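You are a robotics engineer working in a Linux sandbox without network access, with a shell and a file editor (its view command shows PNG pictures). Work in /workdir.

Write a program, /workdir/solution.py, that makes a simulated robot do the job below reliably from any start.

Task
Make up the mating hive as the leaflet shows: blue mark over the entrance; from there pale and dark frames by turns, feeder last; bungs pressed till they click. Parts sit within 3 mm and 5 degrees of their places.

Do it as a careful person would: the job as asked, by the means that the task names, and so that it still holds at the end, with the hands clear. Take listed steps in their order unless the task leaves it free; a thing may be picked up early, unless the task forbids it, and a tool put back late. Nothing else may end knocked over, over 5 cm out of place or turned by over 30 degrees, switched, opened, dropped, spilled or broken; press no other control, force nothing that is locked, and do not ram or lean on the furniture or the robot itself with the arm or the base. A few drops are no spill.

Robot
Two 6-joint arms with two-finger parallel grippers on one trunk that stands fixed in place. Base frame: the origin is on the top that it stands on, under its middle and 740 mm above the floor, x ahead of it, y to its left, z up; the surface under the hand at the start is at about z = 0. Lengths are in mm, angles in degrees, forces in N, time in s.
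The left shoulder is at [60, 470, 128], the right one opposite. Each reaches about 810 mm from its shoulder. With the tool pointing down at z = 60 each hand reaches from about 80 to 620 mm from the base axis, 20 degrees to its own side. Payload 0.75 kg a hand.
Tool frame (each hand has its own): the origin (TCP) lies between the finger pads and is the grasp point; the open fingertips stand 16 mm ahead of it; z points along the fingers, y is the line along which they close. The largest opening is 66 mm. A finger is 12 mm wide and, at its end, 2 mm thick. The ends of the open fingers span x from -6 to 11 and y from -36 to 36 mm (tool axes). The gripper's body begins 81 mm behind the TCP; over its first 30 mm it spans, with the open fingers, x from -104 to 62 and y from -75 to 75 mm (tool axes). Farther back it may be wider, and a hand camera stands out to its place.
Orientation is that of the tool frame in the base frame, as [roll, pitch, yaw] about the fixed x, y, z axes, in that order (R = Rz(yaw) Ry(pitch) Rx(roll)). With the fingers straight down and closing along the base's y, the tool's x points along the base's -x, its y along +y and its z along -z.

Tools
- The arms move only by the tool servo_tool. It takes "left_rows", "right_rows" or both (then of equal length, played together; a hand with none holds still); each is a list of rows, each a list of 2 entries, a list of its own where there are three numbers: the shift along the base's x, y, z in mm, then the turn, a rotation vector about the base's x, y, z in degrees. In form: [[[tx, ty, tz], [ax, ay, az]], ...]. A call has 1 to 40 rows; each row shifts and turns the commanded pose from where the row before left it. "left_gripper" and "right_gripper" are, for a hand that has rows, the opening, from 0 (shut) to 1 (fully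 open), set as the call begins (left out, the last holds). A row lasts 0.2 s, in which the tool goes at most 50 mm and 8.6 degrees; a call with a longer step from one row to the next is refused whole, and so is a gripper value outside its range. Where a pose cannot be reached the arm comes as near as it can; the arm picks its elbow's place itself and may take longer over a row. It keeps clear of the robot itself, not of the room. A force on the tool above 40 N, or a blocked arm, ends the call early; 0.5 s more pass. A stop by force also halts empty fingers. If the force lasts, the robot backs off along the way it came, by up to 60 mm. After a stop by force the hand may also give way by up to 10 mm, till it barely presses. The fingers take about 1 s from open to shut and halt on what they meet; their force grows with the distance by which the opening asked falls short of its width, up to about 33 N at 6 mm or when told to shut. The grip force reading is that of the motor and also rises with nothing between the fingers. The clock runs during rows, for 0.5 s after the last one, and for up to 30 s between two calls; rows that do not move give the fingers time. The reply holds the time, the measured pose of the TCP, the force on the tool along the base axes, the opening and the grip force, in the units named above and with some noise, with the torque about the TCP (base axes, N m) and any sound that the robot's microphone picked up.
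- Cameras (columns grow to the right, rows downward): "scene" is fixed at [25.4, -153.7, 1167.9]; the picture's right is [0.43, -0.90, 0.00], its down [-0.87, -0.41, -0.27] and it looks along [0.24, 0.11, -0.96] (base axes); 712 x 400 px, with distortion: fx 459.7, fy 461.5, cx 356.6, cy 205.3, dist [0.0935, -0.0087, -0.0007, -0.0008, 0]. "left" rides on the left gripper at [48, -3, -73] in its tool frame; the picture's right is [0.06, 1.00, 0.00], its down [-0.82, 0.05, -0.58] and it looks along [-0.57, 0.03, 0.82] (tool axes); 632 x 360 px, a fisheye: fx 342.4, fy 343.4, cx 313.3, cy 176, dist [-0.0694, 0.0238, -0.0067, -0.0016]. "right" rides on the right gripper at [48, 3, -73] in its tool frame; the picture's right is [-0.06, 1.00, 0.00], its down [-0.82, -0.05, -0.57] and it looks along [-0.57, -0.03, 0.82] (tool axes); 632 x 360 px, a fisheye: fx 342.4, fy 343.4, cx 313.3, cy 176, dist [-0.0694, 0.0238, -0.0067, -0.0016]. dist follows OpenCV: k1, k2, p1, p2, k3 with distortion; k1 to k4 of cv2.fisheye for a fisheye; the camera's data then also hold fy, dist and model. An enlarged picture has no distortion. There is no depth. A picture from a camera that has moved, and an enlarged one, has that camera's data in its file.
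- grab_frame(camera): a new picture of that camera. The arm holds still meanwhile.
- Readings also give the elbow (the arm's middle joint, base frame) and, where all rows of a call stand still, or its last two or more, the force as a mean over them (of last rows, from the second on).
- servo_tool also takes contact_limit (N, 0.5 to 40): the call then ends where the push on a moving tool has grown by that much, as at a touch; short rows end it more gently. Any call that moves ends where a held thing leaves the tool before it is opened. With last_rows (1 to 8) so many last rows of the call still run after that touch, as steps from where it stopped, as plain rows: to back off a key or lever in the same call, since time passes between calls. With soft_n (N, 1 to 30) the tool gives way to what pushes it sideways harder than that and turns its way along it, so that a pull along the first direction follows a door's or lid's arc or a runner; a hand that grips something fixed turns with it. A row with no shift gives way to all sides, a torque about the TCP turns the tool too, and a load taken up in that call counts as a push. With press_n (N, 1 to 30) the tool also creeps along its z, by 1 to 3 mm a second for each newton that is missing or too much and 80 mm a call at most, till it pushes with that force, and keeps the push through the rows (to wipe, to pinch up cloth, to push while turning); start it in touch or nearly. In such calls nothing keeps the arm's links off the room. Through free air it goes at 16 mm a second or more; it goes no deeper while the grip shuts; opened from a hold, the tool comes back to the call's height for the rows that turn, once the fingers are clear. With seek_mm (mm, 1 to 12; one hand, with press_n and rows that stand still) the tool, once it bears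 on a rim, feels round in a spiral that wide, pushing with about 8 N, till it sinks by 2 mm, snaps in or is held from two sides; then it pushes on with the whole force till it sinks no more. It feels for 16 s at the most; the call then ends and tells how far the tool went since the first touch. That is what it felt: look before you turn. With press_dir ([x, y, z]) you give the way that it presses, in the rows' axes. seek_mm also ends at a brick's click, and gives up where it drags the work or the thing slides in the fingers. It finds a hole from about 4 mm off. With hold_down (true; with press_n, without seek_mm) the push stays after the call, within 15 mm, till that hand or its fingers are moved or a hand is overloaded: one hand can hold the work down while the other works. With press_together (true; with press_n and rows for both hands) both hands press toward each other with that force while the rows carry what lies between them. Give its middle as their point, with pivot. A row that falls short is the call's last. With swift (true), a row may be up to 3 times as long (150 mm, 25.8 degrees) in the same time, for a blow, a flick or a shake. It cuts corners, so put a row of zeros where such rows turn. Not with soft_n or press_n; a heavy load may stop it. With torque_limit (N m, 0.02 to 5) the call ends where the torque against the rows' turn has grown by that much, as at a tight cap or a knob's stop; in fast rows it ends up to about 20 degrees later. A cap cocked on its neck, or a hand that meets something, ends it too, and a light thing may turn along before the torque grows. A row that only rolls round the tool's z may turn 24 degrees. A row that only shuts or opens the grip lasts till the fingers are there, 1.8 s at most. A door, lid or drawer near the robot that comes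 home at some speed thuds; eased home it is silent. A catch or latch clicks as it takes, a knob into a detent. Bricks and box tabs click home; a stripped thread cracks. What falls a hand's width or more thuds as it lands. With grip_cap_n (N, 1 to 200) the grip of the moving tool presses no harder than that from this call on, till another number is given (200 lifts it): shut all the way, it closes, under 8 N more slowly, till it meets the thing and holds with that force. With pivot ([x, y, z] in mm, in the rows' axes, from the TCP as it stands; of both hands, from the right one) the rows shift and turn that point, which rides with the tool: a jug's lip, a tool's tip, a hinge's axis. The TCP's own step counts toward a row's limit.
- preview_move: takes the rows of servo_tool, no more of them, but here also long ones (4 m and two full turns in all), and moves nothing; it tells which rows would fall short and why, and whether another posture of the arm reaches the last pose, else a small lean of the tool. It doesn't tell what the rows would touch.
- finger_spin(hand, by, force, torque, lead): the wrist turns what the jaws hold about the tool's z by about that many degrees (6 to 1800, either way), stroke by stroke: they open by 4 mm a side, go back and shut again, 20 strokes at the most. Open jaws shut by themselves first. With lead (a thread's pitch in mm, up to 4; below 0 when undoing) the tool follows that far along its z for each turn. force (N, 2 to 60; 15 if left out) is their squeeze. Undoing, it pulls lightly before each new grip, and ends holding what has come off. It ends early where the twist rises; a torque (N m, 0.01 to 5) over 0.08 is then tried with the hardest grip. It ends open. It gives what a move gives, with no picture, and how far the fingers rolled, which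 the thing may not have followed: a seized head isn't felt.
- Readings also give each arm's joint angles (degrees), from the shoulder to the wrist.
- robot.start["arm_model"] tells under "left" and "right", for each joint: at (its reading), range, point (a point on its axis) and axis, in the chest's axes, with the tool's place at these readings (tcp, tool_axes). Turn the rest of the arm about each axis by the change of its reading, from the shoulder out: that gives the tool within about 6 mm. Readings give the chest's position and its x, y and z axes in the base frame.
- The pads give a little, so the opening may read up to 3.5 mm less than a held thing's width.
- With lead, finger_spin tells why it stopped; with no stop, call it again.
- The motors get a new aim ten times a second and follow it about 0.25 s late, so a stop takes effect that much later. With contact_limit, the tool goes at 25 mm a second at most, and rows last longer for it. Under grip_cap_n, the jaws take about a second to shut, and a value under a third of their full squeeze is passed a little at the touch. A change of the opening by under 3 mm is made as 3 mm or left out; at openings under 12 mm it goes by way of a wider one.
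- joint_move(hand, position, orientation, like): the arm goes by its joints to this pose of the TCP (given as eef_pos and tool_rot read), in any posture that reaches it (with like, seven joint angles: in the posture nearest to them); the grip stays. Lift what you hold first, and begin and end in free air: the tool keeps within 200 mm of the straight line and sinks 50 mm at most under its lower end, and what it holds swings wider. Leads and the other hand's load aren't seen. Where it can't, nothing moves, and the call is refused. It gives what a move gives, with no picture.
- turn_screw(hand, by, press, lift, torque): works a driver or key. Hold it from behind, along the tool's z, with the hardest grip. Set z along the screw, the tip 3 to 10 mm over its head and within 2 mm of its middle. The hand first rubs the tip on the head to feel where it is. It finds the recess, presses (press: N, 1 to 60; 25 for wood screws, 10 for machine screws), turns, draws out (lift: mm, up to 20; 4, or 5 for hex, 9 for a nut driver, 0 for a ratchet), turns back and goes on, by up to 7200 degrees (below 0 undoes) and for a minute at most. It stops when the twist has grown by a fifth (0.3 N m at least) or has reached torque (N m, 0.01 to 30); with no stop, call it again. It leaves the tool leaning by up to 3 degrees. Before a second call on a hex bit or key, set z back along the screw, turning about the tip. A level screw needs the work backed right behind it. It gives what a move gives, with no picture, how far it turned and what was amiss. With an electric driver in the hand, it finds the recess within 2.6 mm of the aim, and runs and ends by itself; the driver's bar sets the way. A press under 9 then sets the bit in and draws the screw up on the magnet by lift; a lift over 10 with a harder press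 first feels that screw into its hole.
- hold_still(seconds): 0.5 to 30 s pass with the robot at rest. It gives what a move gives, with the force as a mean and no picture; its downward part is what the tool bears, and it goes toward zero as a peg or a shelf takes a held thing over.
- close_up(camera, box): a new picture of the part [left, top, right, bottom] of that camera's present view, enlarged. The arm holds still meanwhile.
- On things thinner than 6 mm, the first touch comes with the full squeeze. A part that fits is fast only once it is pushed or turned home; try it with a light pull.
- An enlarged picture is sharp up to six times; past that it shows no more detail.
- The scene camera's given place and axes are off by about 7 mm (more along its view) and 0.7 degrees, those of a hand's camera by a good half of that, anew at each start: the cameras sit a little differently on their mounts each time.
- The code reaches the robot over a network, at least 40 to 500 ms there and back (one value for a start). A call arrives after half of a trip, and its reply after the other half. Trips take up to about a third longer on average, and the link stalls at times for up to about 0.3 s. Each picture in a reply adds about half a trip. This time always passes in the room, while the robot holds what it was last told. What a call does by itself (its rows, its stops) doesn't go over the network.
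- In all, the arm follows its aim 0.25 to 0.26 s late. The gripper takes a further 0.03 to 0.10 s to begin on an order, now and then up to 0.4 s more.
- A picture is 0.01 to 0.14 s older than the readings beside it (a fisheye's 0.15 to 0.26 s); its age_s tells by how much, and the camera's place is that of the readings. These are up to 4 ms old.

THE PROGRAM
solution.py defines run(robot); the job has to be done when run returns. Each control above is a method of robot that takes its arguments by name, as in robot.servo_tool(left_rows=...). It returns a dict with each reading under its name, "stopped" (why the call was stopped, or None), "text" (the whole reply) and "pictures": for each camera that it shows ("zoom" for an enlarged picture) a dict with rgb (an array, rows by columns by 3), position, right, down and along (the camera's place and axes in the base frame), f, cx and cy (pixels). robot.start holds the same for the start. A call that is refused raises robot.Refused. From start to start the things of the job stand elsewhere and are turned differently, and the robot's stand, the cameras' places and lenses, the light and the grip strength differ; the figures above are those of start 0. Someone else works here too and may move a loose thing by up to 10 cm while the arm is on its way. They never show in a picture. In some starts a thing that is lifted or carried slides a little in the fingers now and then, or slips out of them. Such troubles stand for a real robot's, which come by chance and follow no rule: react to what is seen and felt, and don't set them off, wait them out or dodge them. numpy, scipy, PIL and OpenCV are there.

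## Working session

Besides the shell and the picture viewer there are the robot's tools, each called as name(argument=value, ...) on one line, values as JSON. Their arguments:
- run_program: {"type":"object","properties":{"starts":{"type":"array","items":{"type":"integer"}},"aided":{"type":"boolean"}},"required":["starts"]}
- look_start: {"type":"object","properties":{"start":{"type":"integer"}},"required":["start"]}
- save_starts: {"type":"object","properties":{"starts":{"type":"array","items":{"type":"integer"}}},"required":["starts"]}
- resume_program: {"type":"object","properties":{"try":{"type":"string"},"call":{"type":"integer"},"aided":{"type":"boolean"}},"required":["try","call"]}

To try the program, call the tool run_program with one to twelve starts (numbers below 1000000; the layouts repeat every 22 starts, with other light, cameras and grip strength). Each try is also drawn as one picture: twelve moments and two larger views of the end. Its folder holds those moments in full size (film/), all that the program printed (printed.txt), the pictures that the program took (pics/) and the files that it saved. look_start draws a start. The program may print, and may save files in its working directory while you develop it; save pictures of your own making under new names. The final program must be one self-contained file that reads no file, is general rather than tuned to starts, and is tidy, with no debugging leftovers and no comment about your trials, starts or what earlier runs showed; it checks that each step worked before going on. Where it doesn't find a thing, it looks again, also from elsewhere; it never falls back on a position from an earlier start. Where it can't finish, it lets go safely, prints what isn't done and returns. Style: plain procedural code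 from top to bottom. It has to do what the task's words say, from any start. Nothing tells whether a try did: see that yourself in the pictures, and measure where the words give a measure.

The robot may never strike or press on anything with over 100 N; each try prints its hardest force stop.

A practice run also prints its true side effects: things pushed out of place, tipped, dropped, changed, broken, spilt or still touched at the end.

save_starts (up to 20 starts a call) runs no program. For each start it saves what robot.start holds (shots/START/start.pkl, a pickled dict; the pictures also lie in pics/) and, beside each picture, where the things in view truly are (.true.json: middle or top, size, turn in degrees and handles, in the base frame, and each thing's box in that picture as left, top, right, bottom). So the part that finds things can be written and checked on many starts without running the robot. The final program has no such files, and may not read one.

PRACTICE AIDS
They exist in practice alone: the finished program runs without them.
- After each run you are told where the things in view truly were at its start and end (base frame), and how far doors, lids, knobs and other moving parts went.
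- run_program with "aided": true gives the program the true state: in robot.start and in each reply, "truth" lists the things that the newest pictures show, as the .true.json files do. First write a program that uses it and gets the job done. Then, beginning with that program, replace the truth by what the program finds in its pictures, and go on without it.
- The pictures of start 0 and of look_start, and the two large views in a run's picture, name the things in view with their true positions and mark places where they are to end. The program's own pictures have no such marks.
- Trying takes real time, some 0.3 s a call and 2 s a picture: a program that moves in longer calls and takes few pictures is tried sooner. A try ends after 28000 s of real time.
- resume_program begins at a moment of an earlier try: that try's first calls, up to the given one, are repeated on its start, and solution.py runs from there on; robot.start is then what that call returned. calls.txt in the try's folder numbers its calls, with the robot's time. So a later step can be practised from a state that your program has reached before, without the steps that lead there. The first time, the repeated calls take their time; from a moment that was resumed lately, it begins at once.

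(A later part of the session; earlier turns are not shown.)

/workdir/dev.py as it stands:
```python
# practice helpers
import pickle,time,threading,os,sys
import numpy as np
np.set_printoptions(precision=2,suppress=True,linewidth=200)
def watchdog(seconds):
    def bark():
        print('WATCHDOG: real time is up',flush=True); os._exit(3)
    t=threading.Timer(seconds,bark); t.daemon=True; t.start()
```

```bash
cd /workdir; cat src/k_job.py; cat src/e_parts.py
```

```text
# ---------------------------------------------------------------------------
# The job.
# ---------------------------------------------------------------------------

def begin(robot):
    job = SimpleNamespace(robot=robot, arms={hand: new_arm(hand) for hand in OTHER}, things={}, balances={}, clicks=0, mark_seen=False,
                          parts={name: new_thing(name, *step[:2]) for name, step in STEPS.items()},
                          scene_lens=make_view(robot.start["pictures"]["scene"]))
    job.scene_camera = job.scene_lens["given"]
    take_readings(job, robot.start)
    for hand, arm in job.arms.items():
        view = make_view(robot.start["pictures"][hand])
        arm.given_mount, arm.order = inverse(read_tool(robot.start, hand)) @ view["given"], arm.joints + arm.lead.mean(0)
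        find_mount(arm, [view])
    return job


def survey(job):
    """Finds the board and all parts, and calibrates the arms."""
    for arm in job.arms.values():
        travel(job, arm, PARKED_JOINTS)
        sync_order(job, arm)
    for heading in (-35, 5, 45):
        for arm in job.arms.values():
            travel(job, arm, np.r_[heading, PARKED_JOINTS[1:]])
        view = scene_view(job)
        if find_board(job, view):
            break
    else:
        raise Mishap("can't find the hive's floor")
    search_view(job, view, job.parts.values(), 0.3)
    calibrate(job)
    seek(job, list(job.parts.values()))


def place_of(job, thing):
    support, offset = STEPS[thing.name][2:]
    return job.things[support].at @ pose(offset)


def stands_proud(job, thing):
    """How far a bung stands above its seat; infinitely far for anything but a bung in its hole."""
    (x, y, z), upright = (inverse(place_of(job, thing)) @ thing.at)[:3, 3], thing.at[2, 2] > np.cos(20 * DEG)
    return z if thing.form["drums"] and np.hypot(x, y) < 3 and -3 < z < 8 and upright else np.inf


def in_place(job, thing):
    """Whether a part is in its place; the first tries are judged the most strictly. A bung has to have clicked, or to sit flush for all presses."""
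    leeway, middle = min(1.3 + 0.3 * thing.tries, 2.4), pose(thing.kind.middle)
    if thing.form["drums"]:
        return stands_proud(job, thing) < (leeway - 0.5 if job.clicks else 0.6) and (job.clicks or thing.tries > 3)
    shift, turn = gap(thing.at @ middle, turned_like(thing.kind, place_of(job, thing), thing.at) @ middle)
    return shift < leeway and turn < 3


def inspect(job, thing, arm, watcher):
    """Finds a part that a hand has just left; seated, unless another pose fits clearly better. If it isn't there, it counts as lost."""
    views = two_views(job, arm, watcher)
    score = examine(job, views, thing, 2.5, 2.5)
    if not (score or locate(job, views[0], thing, 130, 0.27)):
        del job.things[thing.name]
        return False
    loose, seat = thing.at, turned_like(thing.kind, place_of(job, thing), thing.at)
    if score and not thing.form["drums"] and max(gap(loose, seat)) < 7:
        thing.at = seat
        if examine(job, views, thing, (0.6, 0.6, 0.3), (0.2, 0.2, 0.5)) < score - 0.12:
            thing.at = loose
    return True


def next_move(job, thing):
    """The next move toward a part's place. Where no hand can get at the part, the nearest loose one is moved out of the way."""
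    held = [arm.held for arm in job.arms.values() if arm.held]
    move = plan_move(job, thing, [place_of(job, thing)]) if all(other is thing for other in held) else None
    loose = held or [other for other in job.parts.values() if not (other is thing or other.done or other.hangs)]
    if loose and not move:
        neighbour = min(loose, key=lambda other: apart([(thing.form, thing.at)], [(other.form, other.at)], 500))
        spots = [at for at in resting_places(job, neighbour) if neighbour is thing or apart([(neighbour.form, at)], [(thing.form, thing.at)], 80) > 70]
        move = plan_move(job, neighbour, spots)
    if not move:
        raise Mishap(f"no hand can bring the {thing.name} to its place")
    return move


def advance(job, thing):
    """Makes one move toward a part's place, or presses it home. Returns whether it is then seen to be in place."""
    seek(job, list(job.parts.values()))
    move = next_move(job, thing)
    arm, watcher, moved = move.arm, post_watcher(job, move), move.thing
    if not arm.held and moved is thing and stands_proud(job, thing) < np.inf:
        travel(job, arm, joints_to(arm, backed(move.hand))[0])
        if not inspect(job, thing, arm, watcher) or stands_proud(job, thing) == np.inf:
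            return False
        press_home(job, arm, thing, place_of(job, thing))
    else:
        moved.setbacks.append(move.hold)
        if not arm.held:
            if not approach(job, move):
                moved.setbacks.pop()
                return False
            job.clicks = 0
            take(job, move)
        put(job, move, watcher)
    thing.tries += moved is thing and move.last
    return inspect(job, moved, arm, watcher) and moved is thing and in_place(job, thing)


def recover(job):
    """After a mishap: a part that has left the fingers counts as lost, and a hand that is near something draws back."""
    take_readings(job, job.robot.hold_still(seconds=1))
    for arm in job.arms.values():
        if arm.held and arm.width < arm.held_width / 2:
            job.things.pop(arm.held.name).at = hand_at(arm) @ arm.grip
            arm.held = None
        with suppress(Mishap, job.robot.Refused):
            if room_around(job, arm, arm.joints) < 15:
                if not arm.held:
                    set_opening(job, arm, opening_for(max(arm.width, 20)))
                glide(job, arm, shifted(hand_at(arm), (0, 0, arm.held.kind.lift)) if arm.held else backed(hand_at(arm), 40), free=False)
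            sync_order(job, arm)


def install(job, thing):
    """Brings one part to its place, trying again after whatever goes wrong on the way."""
    job.clicks, troubles = 0, []
    for _ in range(16):
        try:
            if advance(job, thing):
                thing.done, thing.firm = True, thing.form is BODY or thing.form is COVER
                return
        except (Mishap, job.robot.Refused) as mishap:
            troubles.append(str(mishap))
            recover(job)
            if troubles.count(str(mishap)) > 3:
                raise
            if troubles.count(str(mishap)) > 1 and thing.name in job.things and not any(arm.held for arm in job.arms.values()):
                distrust(job, thing)
    raise Mishap(f"the {thing.name} doesn't come to sit in its place")


def stand_down(job):
    """Sets down whatever a hand still holds, where it came from or else right below, and brings both arms to rest."""
    for arm in job.arms.values():
        with suppress(Mishap, job.robot.Refused):
            move = arm.held and plan_move(job, arm.held, [arm.held.home])
            if move:
                put(job, move, None)
        with suppress(Mishap, job.robot.Refused):
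            if arm.held:
                height = carry(hand_at(arm) @ arm.grip, arm.held.form["corners"])[:, 2].min()
                lower(job, arm, shifted(hand_at(arm), (0, 0, -height)), height)
                let_go(job, arm)
    for arm in job.arms.values():
        with suppress(Mishap, job.robot.Refused):
            travel(job, arm, REST_JOINTS)


def run(robot):
    job, steps = begin(robot), list(STEPS)
    try:
        survey(job)
        while steps:
            install(job, job.parts[steps[0]])
            steps.pop(0)
    except (Mishap, robot.Refused) as mishap:
        print(f"Not done: {', '.join(steps)} ({mishap}).")
    stand_down(job)


# ---------------------------------------------------------------------------
# The kit. A part's origin is under the middle of its footprint, and its -x end is the entrance's.
# ---------------------------------------------------------------------------

RACK_Y, RACK_SLOTS, HIVE_SLOTS = -175.0, np.arange(-126, 127, 42.0), np.arange(-78, 79, 26.0)

RACK_WALLS = [side + (0, RACK_Y, 0) for side in mirrored([box(-145, 145, 53, 63, 9, 73.5)], "y")]
BOARD, RACK = shape([box(-160, 160, -440, 440, 0, 9)] + RACK_WALLS, pitch=7), shape(RACK_WALLS, pitch=20)
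FLOOR = shape([box(-119, 119, -65, 65, 0, 12), box(107, 119, -53, 53, 12, 26)] + mirrored(
    [box(-94, 119, 53, 65, 12, 26), box(-93.5, -88.5, 41, 53, 12, 21)]
    + [box(x - 6.1, x + 6.1, 40.3, 52.5, 12, 30.8) for x in (-68.3, 100.3)]
    + [box(x - 6.1, x + 6.1, 40.3, 52.5, 30.8, 37, 2.4) for x in (-68.3, 100.3)], "y"))
BLOCK = shape([box(-6, 6, -52, 52, 7, 14)] + mirrored([box(-6, 6, 12, 52, 0, 7)], "y"), pitch=2.5)
BODY = shape(mirrored([box(91, 103, -65, 65, 0, 100)], "x") + mirrored(
    [box(-91, 91, 53, 65, 0, 73), box(-91, 91, 60, 65, 73, 100)]
    + [box(x + 9.7, x + 16.3, 53, 60, 73, 82.5, 1.5) for x in HIVE_SLOTS[:-1]], "y"))
FRAME, FEEDER = (shape([box(-8.85, 8.85, -59, 59, 61, 69.6), box(-5.7, 5.7, -15.6, 15.6, 69.6, 85), box(-half, half, -48, 48, 2, 61)], pitch=4)
                 for half in (6.9, 8.8))
COVER = shape([box(-103, 103, -65, 65, 7, 13)] + mirrored([box(95, 103, -65, 65, 13, 35)], "x") + mirrored([box(-95, 95, 57, 65, 13, 35)], "y")
              + mirrored([box(80, 83, 50, 53, 0, 7)], "xy"), rings=[(62, 0, 13, 11.7), (-40, 0, 13, 7.8)])
ROOF_HANDLE = box(-44.5, 44.5, -9.5, 9.5, 25, 46)
ROOF = dict(shape([box(-111.5, 111.5, -73.5, 73.5, 0, 25, 0.8), ROOF_HANDLE]), planes=planes_of(
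    [box(-111, 111, -73, 73, 21, 25), ROOF_HANDLE] + mirrored([box(106, 111, -73, 73, 0, 21)], "x") + mirrored([box(-106, 106, 68, 73, 0, 21)], "y")))
BIG_BUNG = shape([], drums=[(11.5, 0, 6), (15.8, 6, 21.6)])
SMALL_BUNG = shape([], drums=[(7.5, 0, 6), (11.8, 6, 21.6)])

# What the hands keep clear of besides: the table, the leaflet behind the board, the camera's mast and the arms' feet.
TABLE = shape([box(-400, 1000, -900, 900, -50, 0)], pitch=900)
LEAFLET_ROOM = shape([box(172, 420, -330, 330, 0, 275, (95, 95, 0, 0))], pitch=25)
MAST = shape([box(-60, 90, -75, 75, 0, 30), box(-30, 70, -45, 45, 30, 700)], pitch=25)
ARM_FOOT = shape([], drums=[(104, 0, 30), (80, 30, 100), (60, 100, 170)])

# The arm's links, each in its own axes.
UPPER_ARM_LINK = shape([box(-30, 30, -35, 35, 0, 300), box(0, 90, -40, 40, 265, 335)], pitch=20)
FOREARM_LINK = shape([box(-30, 30, -35, 35, 0, 300)], pitch=20)
PALM = shape([box(-26, 40, -76, 76, -106, -80), box(20, 72, -16, 16, -102, -66), box(-105, -20, -25, 25, -145, -100),
              box(-40, 40, -40, 40, -235, -106)], pitch=10)
FINGERTIP = np.array([1.2, 0, 18.6])


@cache
def fingers(width):
    """Both fingers, this far open."""
    y = width / 2
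    return shape(mirrored([box(-16, 15, y, y + 16, -18, 18.6, (12, 8.6, 0, 14.4)), box(-28, 28, y, y + 27, -50, -18, (12, 13, 0, 11)),
                           box(-28, 28, y, y + 27, -80, -50)], "y"), pitch=4)


def finger_outline():
    """The edges by which the fully open fingers stand out in their own camera's picture."""
    corners = np.array(mirrored([box(-15.65, 14.1, 35.95, 48.9, -18.4, 18.65, (11.75, 7.95, -2.9, 14.3))], "y"))
    starts, ends = corners[:, [0, 2, 4]].reshape(-1, 1, 3), corners[:, [4, 6, 5]].reshape(-1, 1, 3)
    points = starts + np.linspace(0.05, 0.95, 14)[:, None] * (ends - starts)
    speck = shape([box(-1, 1, -1, 1, -200, -199)])
    return dict(speck, points=points.reshape(-1, 3), ways=np.broadcast_to(unit(ends - starts), points.shape).reshape(-1, 3))


def pinches(width, points, turn, leans, bite, cost=0.0):
    """Ways to hold a part: the hand's pose in the part's axes, the width between the fingers, and a cost."""
    turns = [turn @ hand_turn(0, lean) for lean in leans]
    return [(pose(point - way @ (FINGERTIP - (0, 0, bite)), way), width, cost) for point in np.array(points, float) for way in turns]


def kind(form, grasps, likenesses, rests, lift, mouth, rolls=()):
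    """A kind of part. It looks the same in so many turns about z, and rests in these turns. lift frees it from its place,
    and mouth is the height over its seat at which it may first touch. Close to a wall it may be taken askew by the rolls."""
    middle, alike = (form["low"] + form["high"]) / 2, [pose(turn=spin("z", 360 * i / likenesses)) for i in range(likenesses)]
    askew = [like @ pose(middle + (0, 0, abs(roll) / 7.5), spin("y", roll)) @ pose(-middle) for roll in rolls for like in alike]
    return SimpleNamespace(form=form, grasps=grasps, lift=lift, mouth=mouth, rests=rests, middle=middle,
                           likenesses=np.array(alike), takings=np.array(alike + askew))


UPRIGHT, ACROSS, BACK = np.eye(3), spin("z", 90), spin("z", 180)
LEANS, ALL_ROUND = np.arange(-45, 46, 5), np.r_[np.arange(-180, 180, 10), -135, -45, 45, 135]
KINDS = {
    "floor": kind(FLOOR, [], 1, [UPRIGHT], 0, 0),
    "block": kind(BLOCK, pinches(12, [(0, 0, 8)], ACROSS, ALL_ROUND, 4.5) + pinches(12, [(0, -25, 8), (0, 25, 8)], ACROSS, ALL_ROUND, 4.5, 1.5)
                  + pinches(14, [(0, -25, 7), (0, 25, 7)], spin("y", 90) @ ACROSS, ALL_ROUND, 1.5, 1.5),
                  2, [UPRIGHT, spin("x", 90), spin("y", 90), spin("y", -90), spin("x", 180)], 40, 16, (-15, -10, 10, 15)),
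    "body": kind(BODY, sum((pinches(5, [(0, -62.5, 92), (0, 62.5, 92)], turn, LEANS, 11) + pinches(12, [(-97, 0, 85), (97, 0, 85)], turn @ ACROSS, LEANS, 15, 1.5)
                            for turn in (UPRIGHT, BACK)), []), 1, [UPRIGHT], 25, 11),
    **{name: kind(form, pinches(31.6, [(0, 0, 79)], UPRIGHT, np.arange(-135, 136, 5), 5), 2, [UPRIGHT, spin("y", 90), spin("y", -90)], 97, 27)
       for name, form in (("frame", FRAME), ("feeder", FEEDER))},
    "cover": kind(COVER, sum((pinches(8, [(0, -61, 26)], turn, LEANS, 8) + pinches(8, [(0, 61, 26)], turn, LEANS, 8)
                              + pinches(8, [(-99, 0, 26), (99, 0, 26)], turn @ ACROSS, LEANS, 8, 1.0) for turn in (UPRIGHT, BACK)), []), 1, [UPRIGHT], 22, 8),
    "big bung": kind(BIG_BUNG, pinches(32, [(0, 0, 16)], UPRIGHT, ALL_ROUND, 4.5) + pinches(32, [(0, 0, 11.5)], UPRIGHT, ALL_ROUND, 3, 1.5), 12, [UPRIGHT, spin("y", 90), spin("y", 180)], 30, 8),
    "small bung": kind(SMALL_BUNG, pinches(24, [(0, 0, 16)], UPRIGHT, ALL_ROUND, 4.5) + pinches(24, [(0, 0, 11.5)], UPRIGHT, ALL_ROUND, 3, 1.5), 12, [UPRIGHT, spin("y", 90), spin("y", 180)], 30, 8),
    "roof": kind(ROOF, pinches(19, [(0, 0, 37)], UPRIGHT, LEANS, 8), 2, [UPRIGHT], 36, 21),
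}

# The leaflet's steps in their order: each part's kind and colour, what it sits on, and where.
STEPS = {
    "entrance block": ("block", "pale", "floor", (-80.5, 0, 12)),
    "body": ("body", "white", "floor", (16, 0, 26.5)),
    "feeder": ("feeder", "pink", "body", (HIVE_SLOTS[6], 0, 12)),
    **{f"dark frame {i + 1}": ("frame", "brown", "body", (x, 0, 12)) for i, x in enumerate(HIVE_SLOTS[1:6:2])},
    **{f"pale frame {i + 1}": ("frame", "pale", "body", (x, 0, 12)) for i, x in enumerate(HIVE_SLOTS[0:6:2])},
    "inner cover": ("cover", "pale", "body", (0, 0, 93)),
    "yellow bung": ("small bung", "yellow", "inner cover", (-40, 0, 7)),
    "red bung": ("big bung", "red", "inner cover", (62, 0, 7)),
    "roof": ("roof", "white", "body", (0, 0, 108.2)),
}
```

```bash
cd /workdir; head -60 runs/031_start40/log.txt | cut -c1-220; cat rep.py; cat t16.py
```

```text
[  15 c12] board True [362.7 -50.8] -0.1
[  15 c12]   look2 s:1251/0.56
[  15 c12] rack dpdfpdp
[  21 c12]   locate3 s inner cover inf True plain 0.69 467/0.77 mid[385.  374.1  23.6] up[-0.05 -0.    1.  ] yaw59 
[  22 c12]   locate4 s roof inf True plain 0.57 249/0.81 mid[ 436.9 -430.1   33.1] up[-0. -0.  1.] yaw106 
[  24 c12]   locate5 s body inf True plain 0.48 668/0.59 mid[392.8 124.4  59.2] up[ 0. -0.  1.] yaw180 mark
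[  27 c12]   locate6 s entrance block inf True plain 0.66 121/0.89 mid[201.5 195.    7.4] up[ 0.   -0.14  0.99] yaw125 
[  28 c12]   locate7 s yellow bung inf False plain 0.26 68/0.58 mid[188.4 285.2  10.3] up[-0.52  0.63  0.58] yaw-102 
[  29 c12]   locate8 s red bung inf True plain 0.96 59/0.83 mid[ 90.4 336.7   5.1] up[-0. -0.  1.] yaw90 
[  42 c14]   look9 l:790/0.69 d22.5/3.3 | floor 393/0.68 at[361.4 -51.1   9.1] d[-0.6 -0.3  0.1][-0.1 -0.   0.1]
[  48 c16]   look10 l:461/0.69 d6.8/1.1 | floor 327/0.67 at[361.  -50.7   9.2] d[-0.4  0.4  0.1][-0.  -0.  -0.1]
[  52 c18]   look11 l:484/0.65 d1.0/0.1 | floor 286/0.60 at[361.8 -51.    9.2] d[ 0.7 -0.3  0.1][-0.  0.  0.]
[  56 c20]   look12 l:658/0.67 d2.9/0.3 | floor 397/0.67 at[361.3 -50.7   9.3] d[-0.4  0.3  0.1][-0. -0. -0.]
[  60 c22]   look13 l:443/0.66 d0.1/0.0 | floor 234/0.62 at[361.6 -51.2   9.4] d[ 0.2 -0.5  0.1][-0.   0.  -0.1]
[  67 c25]   look14 r:753/0.64 d19.0/5.0 | floor 523/0.66 at[361.9 -50.3   9.4] d[0.3 0.9 0.1][ 0. -0.  0.]
[  72 c27]   look15 r:654/0.67 d8.9/0.2 | floor 379/0.66 at[361.5 -50.5   9.5] d[-0.4 -0.2  0. ][-0. -0.  0.]
[  79 c29]   look16 r:584/0.69 d2.0/0.2 | floor 448/0.67 at[362.2 -50.2   9.5] d[0.7 0.2 0. ][ 0.1  0.  -0.1]
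[  82 c31]   look17 r:608/0.65 d2.3/0.4 | floor 451/0.59 at[362.1 -50.2   9.6] d[-0.1  0.1  0.1][ 0. -0.  0.]
[  90 c34]   look18 r:462/0.67 d0.4/0.1 | floor 316/0.63 at[361.5 -50.3   9.6] d[-0.6 -0.1  0. ][ 0.  0. -0.]
[ 100 c43]   look19 s:1081/0.65
[ 101 c43]   locate20 s yellow bung inf False plain 0.28 69/0.63 mid[188.2 285.4   9.5] up[-0.38  0.72  0.58] yaw-98 
[ 105 c45]   look21 l:249/0.72 d1.8/0.2
[ 105 c45]   locate22 l yellow bung inf False plain 0.05 57/0.28 mid[462.7 426.2  35.4] up[-0.  0.  1.] yaw-0 
[ 108 c47]   look23 l:523/0.71 d0.8/0.0
[ 109 c47]   locate24 l yellow bung inf False plain 0.03 60/0.33 mid[287.2 -85.1  32. ] up[-0.17 -0.21  0.96] yaw-0 
[ 111 c49]   look25 l:725/0.67 d0.5/0.0
[ 112 c49]   locate26 l yellow bung inf False plain 0.08 67/0.37 mid[460.5 -97.3  37.3] up[-0.97  0.23  0.  ] yaw-147 
[ 115 c51]   look27 l:702/0.62 d0.4/0.0
[ 116 c51]   locate28 l yellow bung inf False plain 0.06 64/0.24 mid[442.7   6.4  47.1] up[-1.  -0.1 -0. ] yaw-30 
[ 121 c54]   look29 r:276/0.68 d1.1/0.2
[ 121 c54]   locate30 r yellow bung inf False plain 0.04 91/0.20 mid[ 450.5 -103.2   49.3] up[-0.98  0.   -0.19] yaw-40 
[ 124 c56]   look31 r:618/0.67 d0.6/0.0
[ 125 c56]   locate32 r yellow bung inf True plain 0.34 119/0.47 mid[184.4 281.7  14.5] up[-0.39 -0.46 -0.8 ] yaw3 
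[ 125 c56] CHECKPOINT entrance block call 56
[ 127 c56] PLAN33 entrance block none
[ 130 c58] PLAN34 yellow bung left  w 24 tip [ 2.  1. 13.] roll 12 lean 18>40@30 camtop goal [ 53.9 224.3  11.4]
[ 133 c60]   look35 l:170/0.67 d2.1/0.3
[ 134 c60]   locate36 l yellow bung 130 True plain 1.02 58/0.56 mid[189.8 283.    8.9] up[-0.81  0.08  0.58] yaw-168 d[ 5.5  1.3 -5.5] 
[ 136 c60] PLAN37 entrance block none
[ 138 c62] PLAN38 yellow bung left  w 24 tip [ 3.  2. 14.] roll -6 lean 8>30@30 camtop goal [ 72.6 235.1  11.4]
[ 143 c64]   look39 l:41/0.86 d0.0/0.0
[ 144 c64]   locate40 l yellow bung 130 True plain 0.90 76/0.49 mid[186.9 282.6  13.3] up[-0.63 -0.36  0.69] yaw138 d[-2.9 -0.3  4.4] 
[ 145 c64] PLAN41 entrance block none
[ 150 c66] PLAN42 yellow bung left  w 24 tip [ 2.  1. 12.] roll 3 lean 17>30@30 camtop goal [ 63.2 229.7   0. ]
[ 155 c68]   look43 l:102/0.67 d1.1/0.2
[ 156 c68]   locate44 l yellow bung 130 True plain 1.09 43/0.69 mid[186.2 283.1  14. ] up[-0.54 -0.41  0.73] yaw134 d[-0.7  0.5  0.7] 
[ 160 c72]    width 22.0 of 24
[ 174 c78]   look45 l:43/0.83 d0.0/0.0 r:224/0.70 d0.6/0.0 | yellow bung 26/0.83 at[ 62.6 230.   13.7] d[ 0.5  0.2 -0.6][0.  0.2 0. ]
[ 182 c84]    lower -0,-0.3,12.3 -0.5,-1.2,8.4 0.4,-0,4.8 0.3,-0.3,1.2 0.3,-0.2,1.2 [ 0.2  0.1 -0.4] F [-0.1, 2.5, 9.7] w 22.0
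[ 185 c87]     push [0 0] 11N:0.0,0.0,0.0 15N:0.1,-0.1,0.0 20N:0.0,-0.1,0.0
[ 190 c92]   look46 l:70/0.82 d0.4/0.1 r:225/0.71 d0.2/0.0 | yellow bung 46/0.83 at[ 63.  229.6   1. ] d[-0.4  0.1 -0.2][-0.2  0.1  0. ]
[ 192 c92] PLAN47 entrance block none
[ 193 c93] PLAN48 body right  w 5 tip [  8. -62.  84.] roll -0 lean 45>45@-0 camtop goal [  82.5 -210.3    0. ]
[ 204 c97]   look49 r:389/0.69 d0.6/0.1
[ 205 c97]   locate50 r body 130 True plain 0.60 363/0.55 mid[392.8 124.9  59.2] up[ 0. -0.  1.] yaw180 d[-0.1  0.5 -0.1] mark
[ 210 c101]    width 4.4 of 5
[ 230 c107]   look51 r:378/0.59 d0.4/0.1 | body 266/0.54 at[  83.5 -211.3   16. ] d[ 1.1 -1.2 -0.5][-0.7 -0.2 -0. ]
[ 238 c113]    lower 0.3,-0.4,14.9 -0.8,0.4,10.8 0.1,0.1,5.9 0.2,0.9,1.1 0,0.9,0.9 [-0.1 -0.2  0.2] F [1.9, -4.8, 2.0] w 4.4
[ 243 c117]   look52 r:554/0.63 d0.5/0.1 | body 426/0.57 at[  81.4 -206.9    1.6] d[-1.3  2.6  0.7][ 0.3  0.1 -0.4]
[ 244 c117] PLAN53 entrance block none
# offline replay of saved states (practice only)
import pickle,dev,json,glob,builtins
import hive
from hive import *
exec(open('/workdir/devhook.py').read(),vars(hive)); from hive import snap,unsnap,overlay
def picture(d,call):
    import os
    calls=[int(l.split()[0]) for l in open(d+'/calls.txt') if 'grab_frame' in l or 'close_up' in l]
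    files=sorted((f for f in glob.glob(d+'/pics/*.png') if not os.path.basename(f).startswith('000_')),key=lambda f:int(os.path.basename(f).split('_')[0]))
    return files[calls.index(call)-len(calls)] if len(files)<len(calls) else files[calls.index(call)]
def load(run,n):
    d=glob.glob(f'/workdir/runs/{run}*')[0]; st=pickle.load(open(f'{d}/st{n:03d}.pkl','rb'))
    class R:
        def preview_move(s,**k): return {'text':''}
    job=unsnap(R(),st); views=[]
    for v in st['views']:
        f=picture(d,v['call']) if v['arm'] else f"{d}/mosaic{v['call']}.png"
        rgb=cv2.GaussianBlur(cv2.imread(f)[...,::-1].astype(np.float32),(0,0),.7)
        v=dict(v,rgb=rgb,gx=cv2.Scharr(rgb,cv2.CV_32F,1,0,scale=1/32),gy=cv2.Scharr(rgb,cv2.CV_32F,0,1,scale=1/32),arm=v['arm'] and job.arms[v['arm']])
        views.append(screen_arms(job,v,hand_at(v['arm'],v['joints'])@v['arm'].mount if v['arm'] else job.scene_camera))
    return job,views,({**job.parts,**job.things}.get(st.get('thing'))),st
def wire(im,view,camera,form,at,col):
    for solid in form['corners'].reshape(-1,8,3):
        for a,b,_,_ in EDGES:
            p=carry(inverse(camera)@at,np.linspace(solid[a],solid[b],8))
            if p[:,2].min()>10: cv2.polylines(im,[np.round(to_pixels(view,p)*8).astype(np.int32)],False,col,1,cv2.LINE_AA,3)
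def bgr(view,gamma=1): return (255*(np.clip(view['rgb'],0,255)/255)**gamma).astype(np.uint8)[...,::-1].copy()
import dev,pickle,sys,time
from devworld import *
import hive
class Rob:
    def preview_move(s,**k): return {'text':'ok'}
def desc(h):
    z=h[:3,2]; return f"lean {np.degrees(np.arccos(-z[2])):.0f}@{np.degrees(np.arctan2(z[1],z[0])):.0f} roll {np.degrees(np.arcsin(h[2,1])):.0f} cam{'under' if h[2,0]<0 else 'top'}"
for s in map(int,sys.argv[1:]):
    job=SimpleNamespace(robot=Rob(),arms={h:new_arm(h) for h in OTHER},things=world(s))
    job.parts={n:t for n,t in job.things.items() if t.kind}
    for t in job.parts.values(): t.done=False
    st=pickle.load(open(f'shots/{s}/start.pkl','rb'))
    for h,a in job.arms.items():
        a.joints=a.order=REST_JOINTS.copy(); v=make_view(st['pictures'][h]); a.lens=v; a.mount=inverse(read_tool(st,h))@v['given']
    F=job.things['floor'].at; B=F@pose((16,0,26.5)); C=B@pose((0,0,93))
    steps=[('block',F@pose((-81.5,0,12))),('body',B),('feeder',B@pose((78,0,12)))]+[(f'dark frame {i+1}',B@pose((HIVE_SLOTS[1+2*i],0,12))) for i in range(3)]+[(f'pale frame {i+1}',B@pose((HIVE_SLOTS[2*i],0,12))) for i in range(3)]+[('cover',C),('small bung',C@pose((-40,0,5))),('big bung',C@pose((62,0,5))),('roof',C@pose((0,0,14.5)))]
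    print('start',s); hive.place_of=lambda job,t:dict(steps)[t.name]
    for name,goal in steps:
        if name not in job.things: continue
        th=job.things[name]
        for i in range(5 if len(sys.argv)<=4 or 'frame' not in name else 0):
            t0=time.time()
            try: m=next_move(job,th)
            except Mishap as e: print('  FAIL',e,round(time.time()-t0,1)); break
            t=m.thing; last=m.last and t is th
            if len(sys.argv)<=4 or not last or i or name=="block": print('  ',t.name,m.arm.hand,'w',m.width,'tip',carry(m.grasp,FINGERTIP).round(),desc(t.at@m.grasp),'->',desc(m.hand),'spare',joints_to(m.arm,shifted(m.hand,(0,0,t.kind.lift)))[1].round(),'palm',round(apart([(PALM,t.at@m.grasp)],obstacles(job,but=[t.name]),40)),round(apart([(PALM,m.hand)],obstacles(job,but=[t.name]),40)),'' if last else (m.place[:3,3].round().tolist(),m.place[:3,2].round().tolist(),round(yaw_of(m.place))),round(time.time()-t0,1))
            t.at=t.home=m.place
            if last: break
        th.at=goal; th.done=True
```

```bash
cd /workdir; cat src/i_survey.py
```

```text
# ---------------------------------------------------------------------------
# Finding the things.
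# ---------------------------------------------------------------------------

WORK_AREA = box(30, 630, -630, 630, 0, 110)


def stitched(pictures):
    """One picture from several enlargements of the same camera's view."""
    f = pictures[0]["f"]
    corners = np.array([[(np.array(corner) - (p["cx"], p["cy"])) * f / p["f"] for corner in ((0, 0), p["rgb"].shape[1::-1])] for p in pictures])
    centre, size = -corners.min((0, 1)), np.ptp(corners, axis=(0, 1)).astype(int)
    total = 0
    for picture in pictures:
        scale = f / picture["f"]
        inside = cv2.distanceTransform(np.pad(np.ones(np.subtract(picture["rgb"].shape[:2], 2), np.uint8), 1), cv2.DIST_L1, 3)[..., None]
        warp = np.c_[scale * np.eye(2), centre - scale * np.array([picture["cx"], picture["cy"]])]
        total = total + cv2.warpAffine(np.dstack([picture["rgb"] * inside, inside]), warp, tuple(size))
    return dict(pictures[0], rgb=total[..., :3] / np.maximum(total[..., 3:], 1e-6), cx=centre[0], cy=centre[1])


def scene_view(job):
    """A new, enlarged picture of the work area from the scene camera."""
    lens = job.scene_lens
    pixels = to_pixels(lens, carry(inverse(lens["given"]), WORK_AREA))
    low, high = np.clip([pixels.min(0), pixels.max(0)], 0, lens["size"])
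    zoom = np.clip(1.05 * np.linalg.norm(lens["given"][:3, 3] - WORK_AREA.mean(0)) / lens["f"], 1.5, 5)
    tile = np.minimum(lens["size"] / zoom, high - low)
    corners = product(*map(np.linspace, low, high - tile, np.ceil((high - low - 10) / (tile - 10)).astype(int)))
    pictures = [job.robot.close_up(camera="scene", box=[int(x) for x in np.r_[corner, corner + tile]])["pictures"]["zoom"] for corner in corners]
    return screen_arms(job, dict(make_view(stitched(pictures)), arm=None), job.scene_camera)


def camera_of(job, view):
    """The pose of a view's camera, found from the firm things. The view's colours are then balanced on the board's top."""
    if "camera" not in view:
        fitted = look(job, [view])[0]["at"]
        view["camera"] = camera_item(job, view)["at"] if view["arm"] else fitted
        points = carry(job.things["board"].at, list(product(range(-150, 151, 20), range(-430, 431, 20), [9.5])))
        pixels, shown = in_sight(view, view["camera"], points, known(job))
        source = view["arm"].hand if view["arm"] else "scene"
        if shown.sum() > 40:
            job.balances[source] = (BOARD_COLOUR / np.maximum(np.median(sample(view["rgb"], pixels[shown]), 0), 40)).astype(np.float32)
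        view["balance"] = job.balances.get(source, view["balance"])
    return view["camera"]


def colouring_of(view, camera, thing, others=()):
    """Where the thing's colour is near in a view, except on those of the other things that have much the same colour."""
    likeness = cv2.blur(tint(view, thing.colour), (3, 3))
    for other in others:
        if other is not thing and (other.colour == thing.colour or {other.colour, thing.colour} in ({"white", "pale"}, {"red", "pink"})):
            for corners in carry(inverse(camera) @ other.at, other.form["corners"]).reshape(-1, 8, 3):
                if corners[:, 2].min() > 20:
                    cv2.fillConvexPoly(likeness, cv2.convexHull(to_pixels(view, corners).astype(np.int32)), 0)
    return cv2.dilate(likeness, np.ones((9, 9), np.uint8))


def spots_near(job, thing, radius):
    """A grid of places in the work area, within the radius of where the thing was, each on top of whatever is there."""
    low, size = WORK_AREA.min(0)[:2], np.ptp(WORK_AREA, axis=0)[:2].astype(int)
    heights = np.zeros(size[::-1], np.float32)
    solids = [solid for form, at in obstacles(job, but=[thing.name]) for solid in carry(at, form["corners"]).reshape(-1, 8, 3)]
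    for solid in sorted(solids, key=lambda solid: solid[:, 2].max()):
        cv2.fillConvexPoly(heights, cv2.convexHull((solid[:, :2] - low).astype(np.int32)), solid[:, 2].max())
    step = 8 if np.ptp(thing.form["corners"], axis=0).max() > 150 else 5 if radius > 200 else 3
    rows, columns = np.mgrid[:size[1]:step, :size[0]:step].reshape(2, -1)
    spots = np.c_[columns + low[0], rows + low[1], heights[rows, columns]]
    middle = np.zeros(3) if thing.at is None else carry(thing.at, thing.kind.middle)
    return spots[(np.linalg.norm(spots[:, :2] - middle[:2], axis=1) < radius) & (spots[:, 2] < 168)]


def top_edges(form, turn):
    """About 40 points and directions on the edges that show from anywhere above a shape so turned; short sides get more than their share."""
    eyes = [turn.T @ eye for eye in product((-3000, 3000), (-3000, 3000), [7000])]
    kept = np.flatnonzero(~np.any([hidden(eye, form["points"], [(form, np.eye(4))]) for eye in eyes], axis=0))
    shares = np.cumsum(((form["ways"][kept] @ form["ways"][kept].T) ** 2).sum(1) ** -0.6)
    kept = kept[np.searchsorted(shares, np.linspace(0, shares[-1], 40, endpoint=False))]
    return form["points"][kept], form["ways"][kept]


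def likely_poses(view, camera, part, colouring, spots, keep):
    """The poses, resting on the spots, in which a part's top edges best meet edges of its colour; the likeliest first."""
    layers, choices = nearness(view, 5) * colouring, []
    lifted = carry(inverse(camera), spots + (0, 0, part.middle[2]))
    size = 2 * int(np.ptp(part.form["corners"], axis=0).max() * view["f"] / np.median(np.abs(lifted[:, 2])) / 3) + 1
    spots = spots[(lifted[:, 2] > 20) & (sample(cv2.blur(colouring, (size, size)), to_pixels(view, lifted)) > 0.1)]
    for rest in part.rests[:2] if len(spots) else ():
        points, ways = top_edges(part.form, rest)
        yaws = range(0, 180, 5) if np.ptp(points @ rest[:2].T, axis=0).max() > 40 else [0] if rest is UPRIGHT else range(0, 180, 20)
        stances = np.array([rest_on(part, np.zeros(3), spin("z", yaw) @ rest) for yaw in yaws])
        poses, values = np.tile(np.eye(4), (len(spots), 1, 1)), []
        for stance in stances:
            poses[:] = stance
            poses[:, :3, 3] += spots
            values.append(rewards(view, inverse(camera) @ poses, points, ways, layers))
        stance_of, value = np.argmax(values, 0), np.max(values, 0)
        for _ in range(keep):
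            best = value.argmax()
            choices.append((value[best], shifted(stances[stance_of[best]], spots[best])))
            value[np.linalg.norm(spots - spots[best], axis=1) < 25] = -1
    choices.sort(key=lambda choice: -choice[0])
    return [at for value, at in choices if value > max(0.08, 0.5 * choices[0][0])]


def plainness(view, camera, form, at, screens, colouring):
    """The share of a shape's edges that a view shows with its colour, in the directions in which it shows the fewest and the most."""
    points, ways = outline(view, camera, form, at, screens)
    if len(points) < 0.15 * len(form["points"]):
        return 0, 0
    pixels, normals = traces(view, inverse(camera) @ at, points, ways)
    offsets, merits = find_edges(view, pixels, normals, 2)
    shown = (merits * np.exp(-0.5 * (offsets / 1.5) ** 2)).max(1) * sample(colouring, pixels)
    return eigvalsh((normals.T * shown) @ normals, normals.T @ normals + 2 * np.eye(2))


def credibility(view, camera, thing, at, screens):
    """Less than 1 where other things would largely hide a thing, or where the picture hasn't its colour within its outline."""
    points = carry(at, thing.form["points"])
    share = 1 - hidden(camera[:3, 3], points[~hidden(camera[:3, 3], points, [(thing.form, at)])], screens).mean()
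    solids = thing.form["corners"].reshape(-1, 8, 3)
    pixels, shown = in_sight(view, camera, carry(at, (2 * solids.mean(1, keepdims=True) + solids).reshape(-1, 3) / 3), screens)
    colour = sample(tint(view, thing.colour), pixels[shown]).sum() / max(shown.sum(), 1)
    return min(share / 0.65, 1) ** 2 * min(colour / 0.25, 1)


def standing_out(view, camera, bung, at, colouring):
    """How much more of a bung's colour there is on it than around it."""
    middle, circle = carry(inverse(camera) @ at, bung.kind.middle), bung.form["high"][0] * spin("z", np.arange(0, 360, 20))[:, 0]
    on, around = (sample(colouring, to_pixels(view, middle + share * circle)).mean() for share in (0.4, 2.2))
    return max(on - around, 0)


def other_ways_up(part, at):
    """The poses in which a part would fill about the same room as it does at this one."""
    middle, size = pose(part.middle), np.ptp(part.form["corners"], axis=0)
    turns = [turn for turn in Rotation.create_group("O").as_matrix() if np.abs(np.abs(turn) @ size - size).max() < 11]
    options = []
    for option in [at] + [at @ middle @ pose(turn=turn) @ inverse(middle) for turn in turns]:
        rests = any(option[2, :3] @ rest[2] > 0.6 for rest in part.rests)
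        if rests and all(gap(option, other @ like)[1] > 20 for other in options for like in part.likenesses):
            options.append(option)
    return options


def levelled(job, part, at):
    """The pose turned about its middle, so that the part would lie firmly on the table, on the board or across its edge."""
    middle = pose(carry(at, part.middle))
    for _ in range(2):
        points = carry(at, part.form["hull"])
        ground = 9 * (np.abs(carry(inverse(job.things["board"].at), points)[:, :2]) < (158, 438)).all(1)
        x, y, z = (points - middle[:3, 3]).T
        lowest = linprog([1, 0, 0], -np.c_[np.ones(len(x)), y, -x], z - ground, bounds=[(None, None), (-0.3, 0.3), (-0.3, 0.3)])
        at = nudged(middle, np.r_[0, 0, 0, lowest.x[1:], 0]) @ inverse(middle) @ at
    return at


def fit_resting(job, view, thing, guess):
    """Fits a thing to a view, from a guess; lying firmly, unless it clearly leans."""
    part, form, tilt = thing.kind, thing.form, 20 if thing.form["drums"] else 5
    items = {0: item(view["camera"]), **{name: item(other.at, None, other.form, False) for name, other in job.things.items()}}
    items[thing.name] = free = item(guess, doubt_of(guess, (5, 5, 3), (tilt, tilt, 3), pose(carry(guess, part.middle))), form)
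    best_fit([(view, 0)], items, thing.name, [guess] + search([(view, 0)], items, thing.name, 600, 1), (8, 5, 3, 2))
    if free["score"] < 0.25:
        return free
    starts = [levelled(job, part, at) for at in (free["at"], guess)]
    items[thing.name] = level = item(starts[0], doubt_of(starts[0], (4, 4, 2), (0.3, 0.3, 3), pose(carry(starts[0], part.middle))), form)
    best_fit([(view, 0)], items, thing.name, starts, (5, 3, 2))
    return level if level["score"] > free["score"] - 0.1 else free


def plainest(job, view, thing, radius):
    """The best fit of a resting thing to a view, within the radius of where it was, and how plain it is.

    It is plainer where it is expected, and less plain where it looks small or was once seen in error."""
    camera, part, screens = camera_of(job, view), thing.kind, known(job, but=[thing.name])
    even_in_shade, unclaimed = np.minimum(0.25 + 2.5 * colouring_of(view, camera, thing), 1), colouring_of(view, camera, thing, job.things.values())
    expected = [] if thing.at is None else [thing.at]
    expected += [at for at in free_slots(job, thing, rack_slots(job) + hive_slots(job)) if thing.at is None or 3 < gap(at, thing.at)[0] < radius]

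    def judged(guess):
        result = fit_resting(job, view, thing, guess)
        middle = carry(result["at"], part.middle)
        as_expected = any(np.linalg.norm(middle - carry(at, part.middle)) < 9 for at in expected)
        fewest, most = plainness(view, camera, thing.form, result["at"], screens, even_in_shade if as_expected else unclaimed)
        vivid = standing_out(view, camera, thing, result["at"], unclaimed) if thing.form["drums"] else 0
        plain = (fewest + 0.35 * most * as_expected + 0.25 * vivid) / max(1, np.linalg.norm(middle - camera[:3, 3]) / view["f"]) ** 0.6
        plain *= 1 if as_expected else credibility(view, camera, thing, result["at"], screens) * min(result["score"] / 0.45, 1)
        plain *= 0.65 ** sum(np.linalg.norm(middle - place) < 20 for place in thing.false_places)
        return dict(result, plain=plain * (apart([(thing.form, result["at"])], screens + [(TABLE, np.eye(4))], 0) > -10))

    guesses = expected + likely_poses(view, camera, part, unclaimed, spots_near(job, thing, radius), 4)
    best = max(map(judged, guesses), key=lambda result: result["plain"], default={"plain": 0})
    if best["plain"] < 0.1:
        return best
    results = [best, *map(judged, other_ways_up(part, best["at"])[1:])]
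    way_up = max(results, key=lambda result: (result["score"] - 0.22) * result["count"] * (result["plain"] > 0.5 * best["plain"]))
    return dict(way_up, plain=best["plain"])


def locate(job, view, thing, radius, least):
    """Enters a thing among the known ones if a view shows it at least that plainly."""
    best = plainest(job, view, thing, radius)
    if best["plain"] < least:
        return False
    turned_round = thing.form is BODY and thing.at is not None and gap(best["at"], thing.at)[1] > 90
    thing.at, job.things[thing.name] = best["at"] @ pose(turn=BACK if turned_round else UPRIGHT), thing
    if thing.form is BODY:
        read_mark(job, view, thing)
    return True


def read_mark(job, view, body):
    """Turns the body's pose so that its blue mark is at -x, if the view shows either end."""
    camera, patch = camera_of(job, view), np.array(list(product([-104], (-8, 0, 8), (46, 52, 58))))
    ends = [body.at, body.at @ pose(turn=BACK)]
    for end, other_end in (ends, ends[::-1]):
        pixels, shown = in_sight(view, camera, carry(end, patch), known(job))
        if shown.all() and unit(carry(inverse(end), camera[:3, 3]) - patch[4])[0] < -0.15:
            colour = np.median(sample(view["rgb"] * view["balance"], pixels), 0)
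            blue, white = colour[2] > 1.3 * colour[0] + 5, colour[2] < 1.1 * colour[0] and colour.sum() > 280
            if blue or (white and not job.mark_seen):
                body.at, job.mark_seen = end if blue else other_end, True


def rack_slots(job):
    return [job.things["board"].at @ pose((x, RACK_Y, 12.5)) for x in RACK_SLOTS]


def hive_slots(job):
    return [job.things["body"].at @ pose((x, 0, 12)) for x in HIVE_SLOTS if job.parts["body"].firm]


def free_slots(job, thing, slots):
    """Those of the slots in which no other frame hangs. Parts that don't hang have none."""
    taken = [other.at for other in job.things.values() if other.hangs and other is not thing]
    return [at for at in slots if thing.hangs and all(gap(at, other)[0] > 12 for other in taken)]


def new_thing(name, part, colour):
    return SimpleNamespace(name=name, kind=KINDS.get(part), form=KINDS[part].form if part else BOARD, colour=colour,
                           hangs=part in ("frame", "feeder"), at=None, home=None, done=False, firm=False, false_places=[], setbacks=[], tries=0)


def find_board(job, view):
    """Finds the floor and the board under it. All places are reckoned from them, so they also fix the scene camera's pose."""
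    floor, board, given = new_thing("floor", "floor", "green"), new_thing("board", None, None), view["given"]
    for guess in likely_poses(view, given, floor.kind, colouring_of(view, given, floor), spots_near(job, floor, 2000), 4):
        outcomes = []
        for at in (guess, guess @ pose(turn=BACK)):
            items = {"floor": item(at @ pose((-0.7, 0, 9)), None, FLOOR), "board": item(at, None, BOARD),
                     0: item(given, doubt_of(given, (10, 10, 10), (0.8, 0.8, 2), at)),
                     **{("frame", x): item(at @ pose((x, RACK_Y, 12.5)), None, FRAME) for x in RACK_SLOTS}}
            outcomes.append((best_fit([(view, 0)], items, 0, search([(view, 0)], items, 0, 4000), (8, 5, 3, 2)), items))
        items = max(outcomes, key=lambda outcome: outcome[0])[1]
        if min(items[0]["score"], items["floor"]["score"]) > 0.35 and items["floor"]["count"] > 200:
            seen_from = inverse(items["board"]["at"]) @ items[0]["at"]
            apparent = given @ inverse(seen_from)
            ray = apparent[:3, 3] - given[:3, 3]
            board.at = pose(apparent[:3, 3] - 0.7 * ray * apparent[2, 3] / ray[2], spin("z", yaw_of(apparent)))
            board.at[2, 3] = 0
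            floor.at, job.scene_camera, board.firm, floor.firm = board.at @ pose((-0.7, 0, 9)), board.at @ seen_from, True, True
            job.things.update(board=board, floor=floor)
            return True
    return False


def read_rack(job, view):
    """Tells the frames in the rack apart, if the view shows them all: the feeder is the reddest, and the pale ones are the brightest."""
    camera, hung = camera_of(job, view), rack_slots(job)
    bar = [(0, y, 70) for y in (-45, -35, -25, 25, 35, 45)] + [(0, y, 85.5) for y in (-8, 0, 8)]
    sights = [in_sight(view, camera, carry(at, bar), [(FRAME, other) for other in hung]) for at in hung]
    if min(shown.sum() for _, shown in sights) < 5:
        return
    red, green, blue = np.log([np.median(sample(view["rgb"] * view["balance"], pixels[shown]), 0) + 1 for pixels, shown in sights]).T
    redness = red - 2 * green + blue
    darkest_first = [slot for slot in np.argsort(green) if slot != redness.argmax()]
    steps = np.diff(green[darkest_first])
    if np.diff(np.sort(redness))[-1] > 0.06 and steps.argmax() == 2 and steps[2] > 0.1 and (red - blue).min() > 0:
        frames = [thing for thing in job.parts.values() if thing.hangs]
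        for thing, slot in zip(frames, [redness.argmax(), *sorted(darkest_first[:3]), *sorted(darkest_first[3:])]):
            thing.at, job.things[thing.name] = hung[slot], thing


def missing(job, things):
    return [thing for thing in things if thing.name not in job.things or (thing.form is BODY and not job.mark_seen)]


def search_view(job, view, things, least):
    """Looks for things in a view. The big ones come first, and of those the plainest, lest one be taken for another."""
    frames = [thing for thing in job.parts.values() if thing.hangs]
    if all(frame.at is None for frame in frames):
        read_rack(job, view)
    waiting = [thing for thing in missing(job, things) if not thing.hangs or thing.at is not None or least < 0.3]
    big = [thing for thing in waiting if np.ptp(thing.form["corners"], axis=0).max() > 150]
    ranks = {thing.name: -plainest(job, view, thing, np.inf)["plain"] for thing in big if len(big) > 1}
    for thing in sorted(waiting, key=lambda thing: ranks.get(thing.name, 1)):
        locate(job, view, thing, np.inf, least)


def lookouts(job, things):
    """New views of the work area: from the scene camera, from the hands of where the things last were, and from the hands all round."""
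    for arm in job.arms.values():
        travel(job, arm, PARKED_JOINTS)
    yield scene_view(job)
    for arm, thing in product(job.arms.values(), things):
        if thing.at is not None and missing(job, [thing]):
            yield from views_of(job, arm, [carry(thing.at, thing.kind.middle)], 3)
            travel(job, arm, PARKED_JOINTS)
    for arm in job.arms.values():
        for heading in (0, 25, 50, 75):
            travel(job, arm, np.array([heading, -20.0, 75, 0, 110, 0]))
            yield hand_view(job, arm)
        travel(job, arm, REST_JOINTS)
    yield scene_view(job)


def seek(job, things):
    """Looks from ever other places until all these things are found."""
    for least in (0.3, 0.27, 0.2):
        for view in lookouts(job, things) if missing(job, things) else ():
            search_view(job, view, things, least)
            if not missing(job, things):
                return
        for thing in missing(job, things):
            thing.false_places.clear()
    if missing(job, things):
        raise Mishap("can't find the " + ", ".join(thing.name for thing in missing(job, things)))
```

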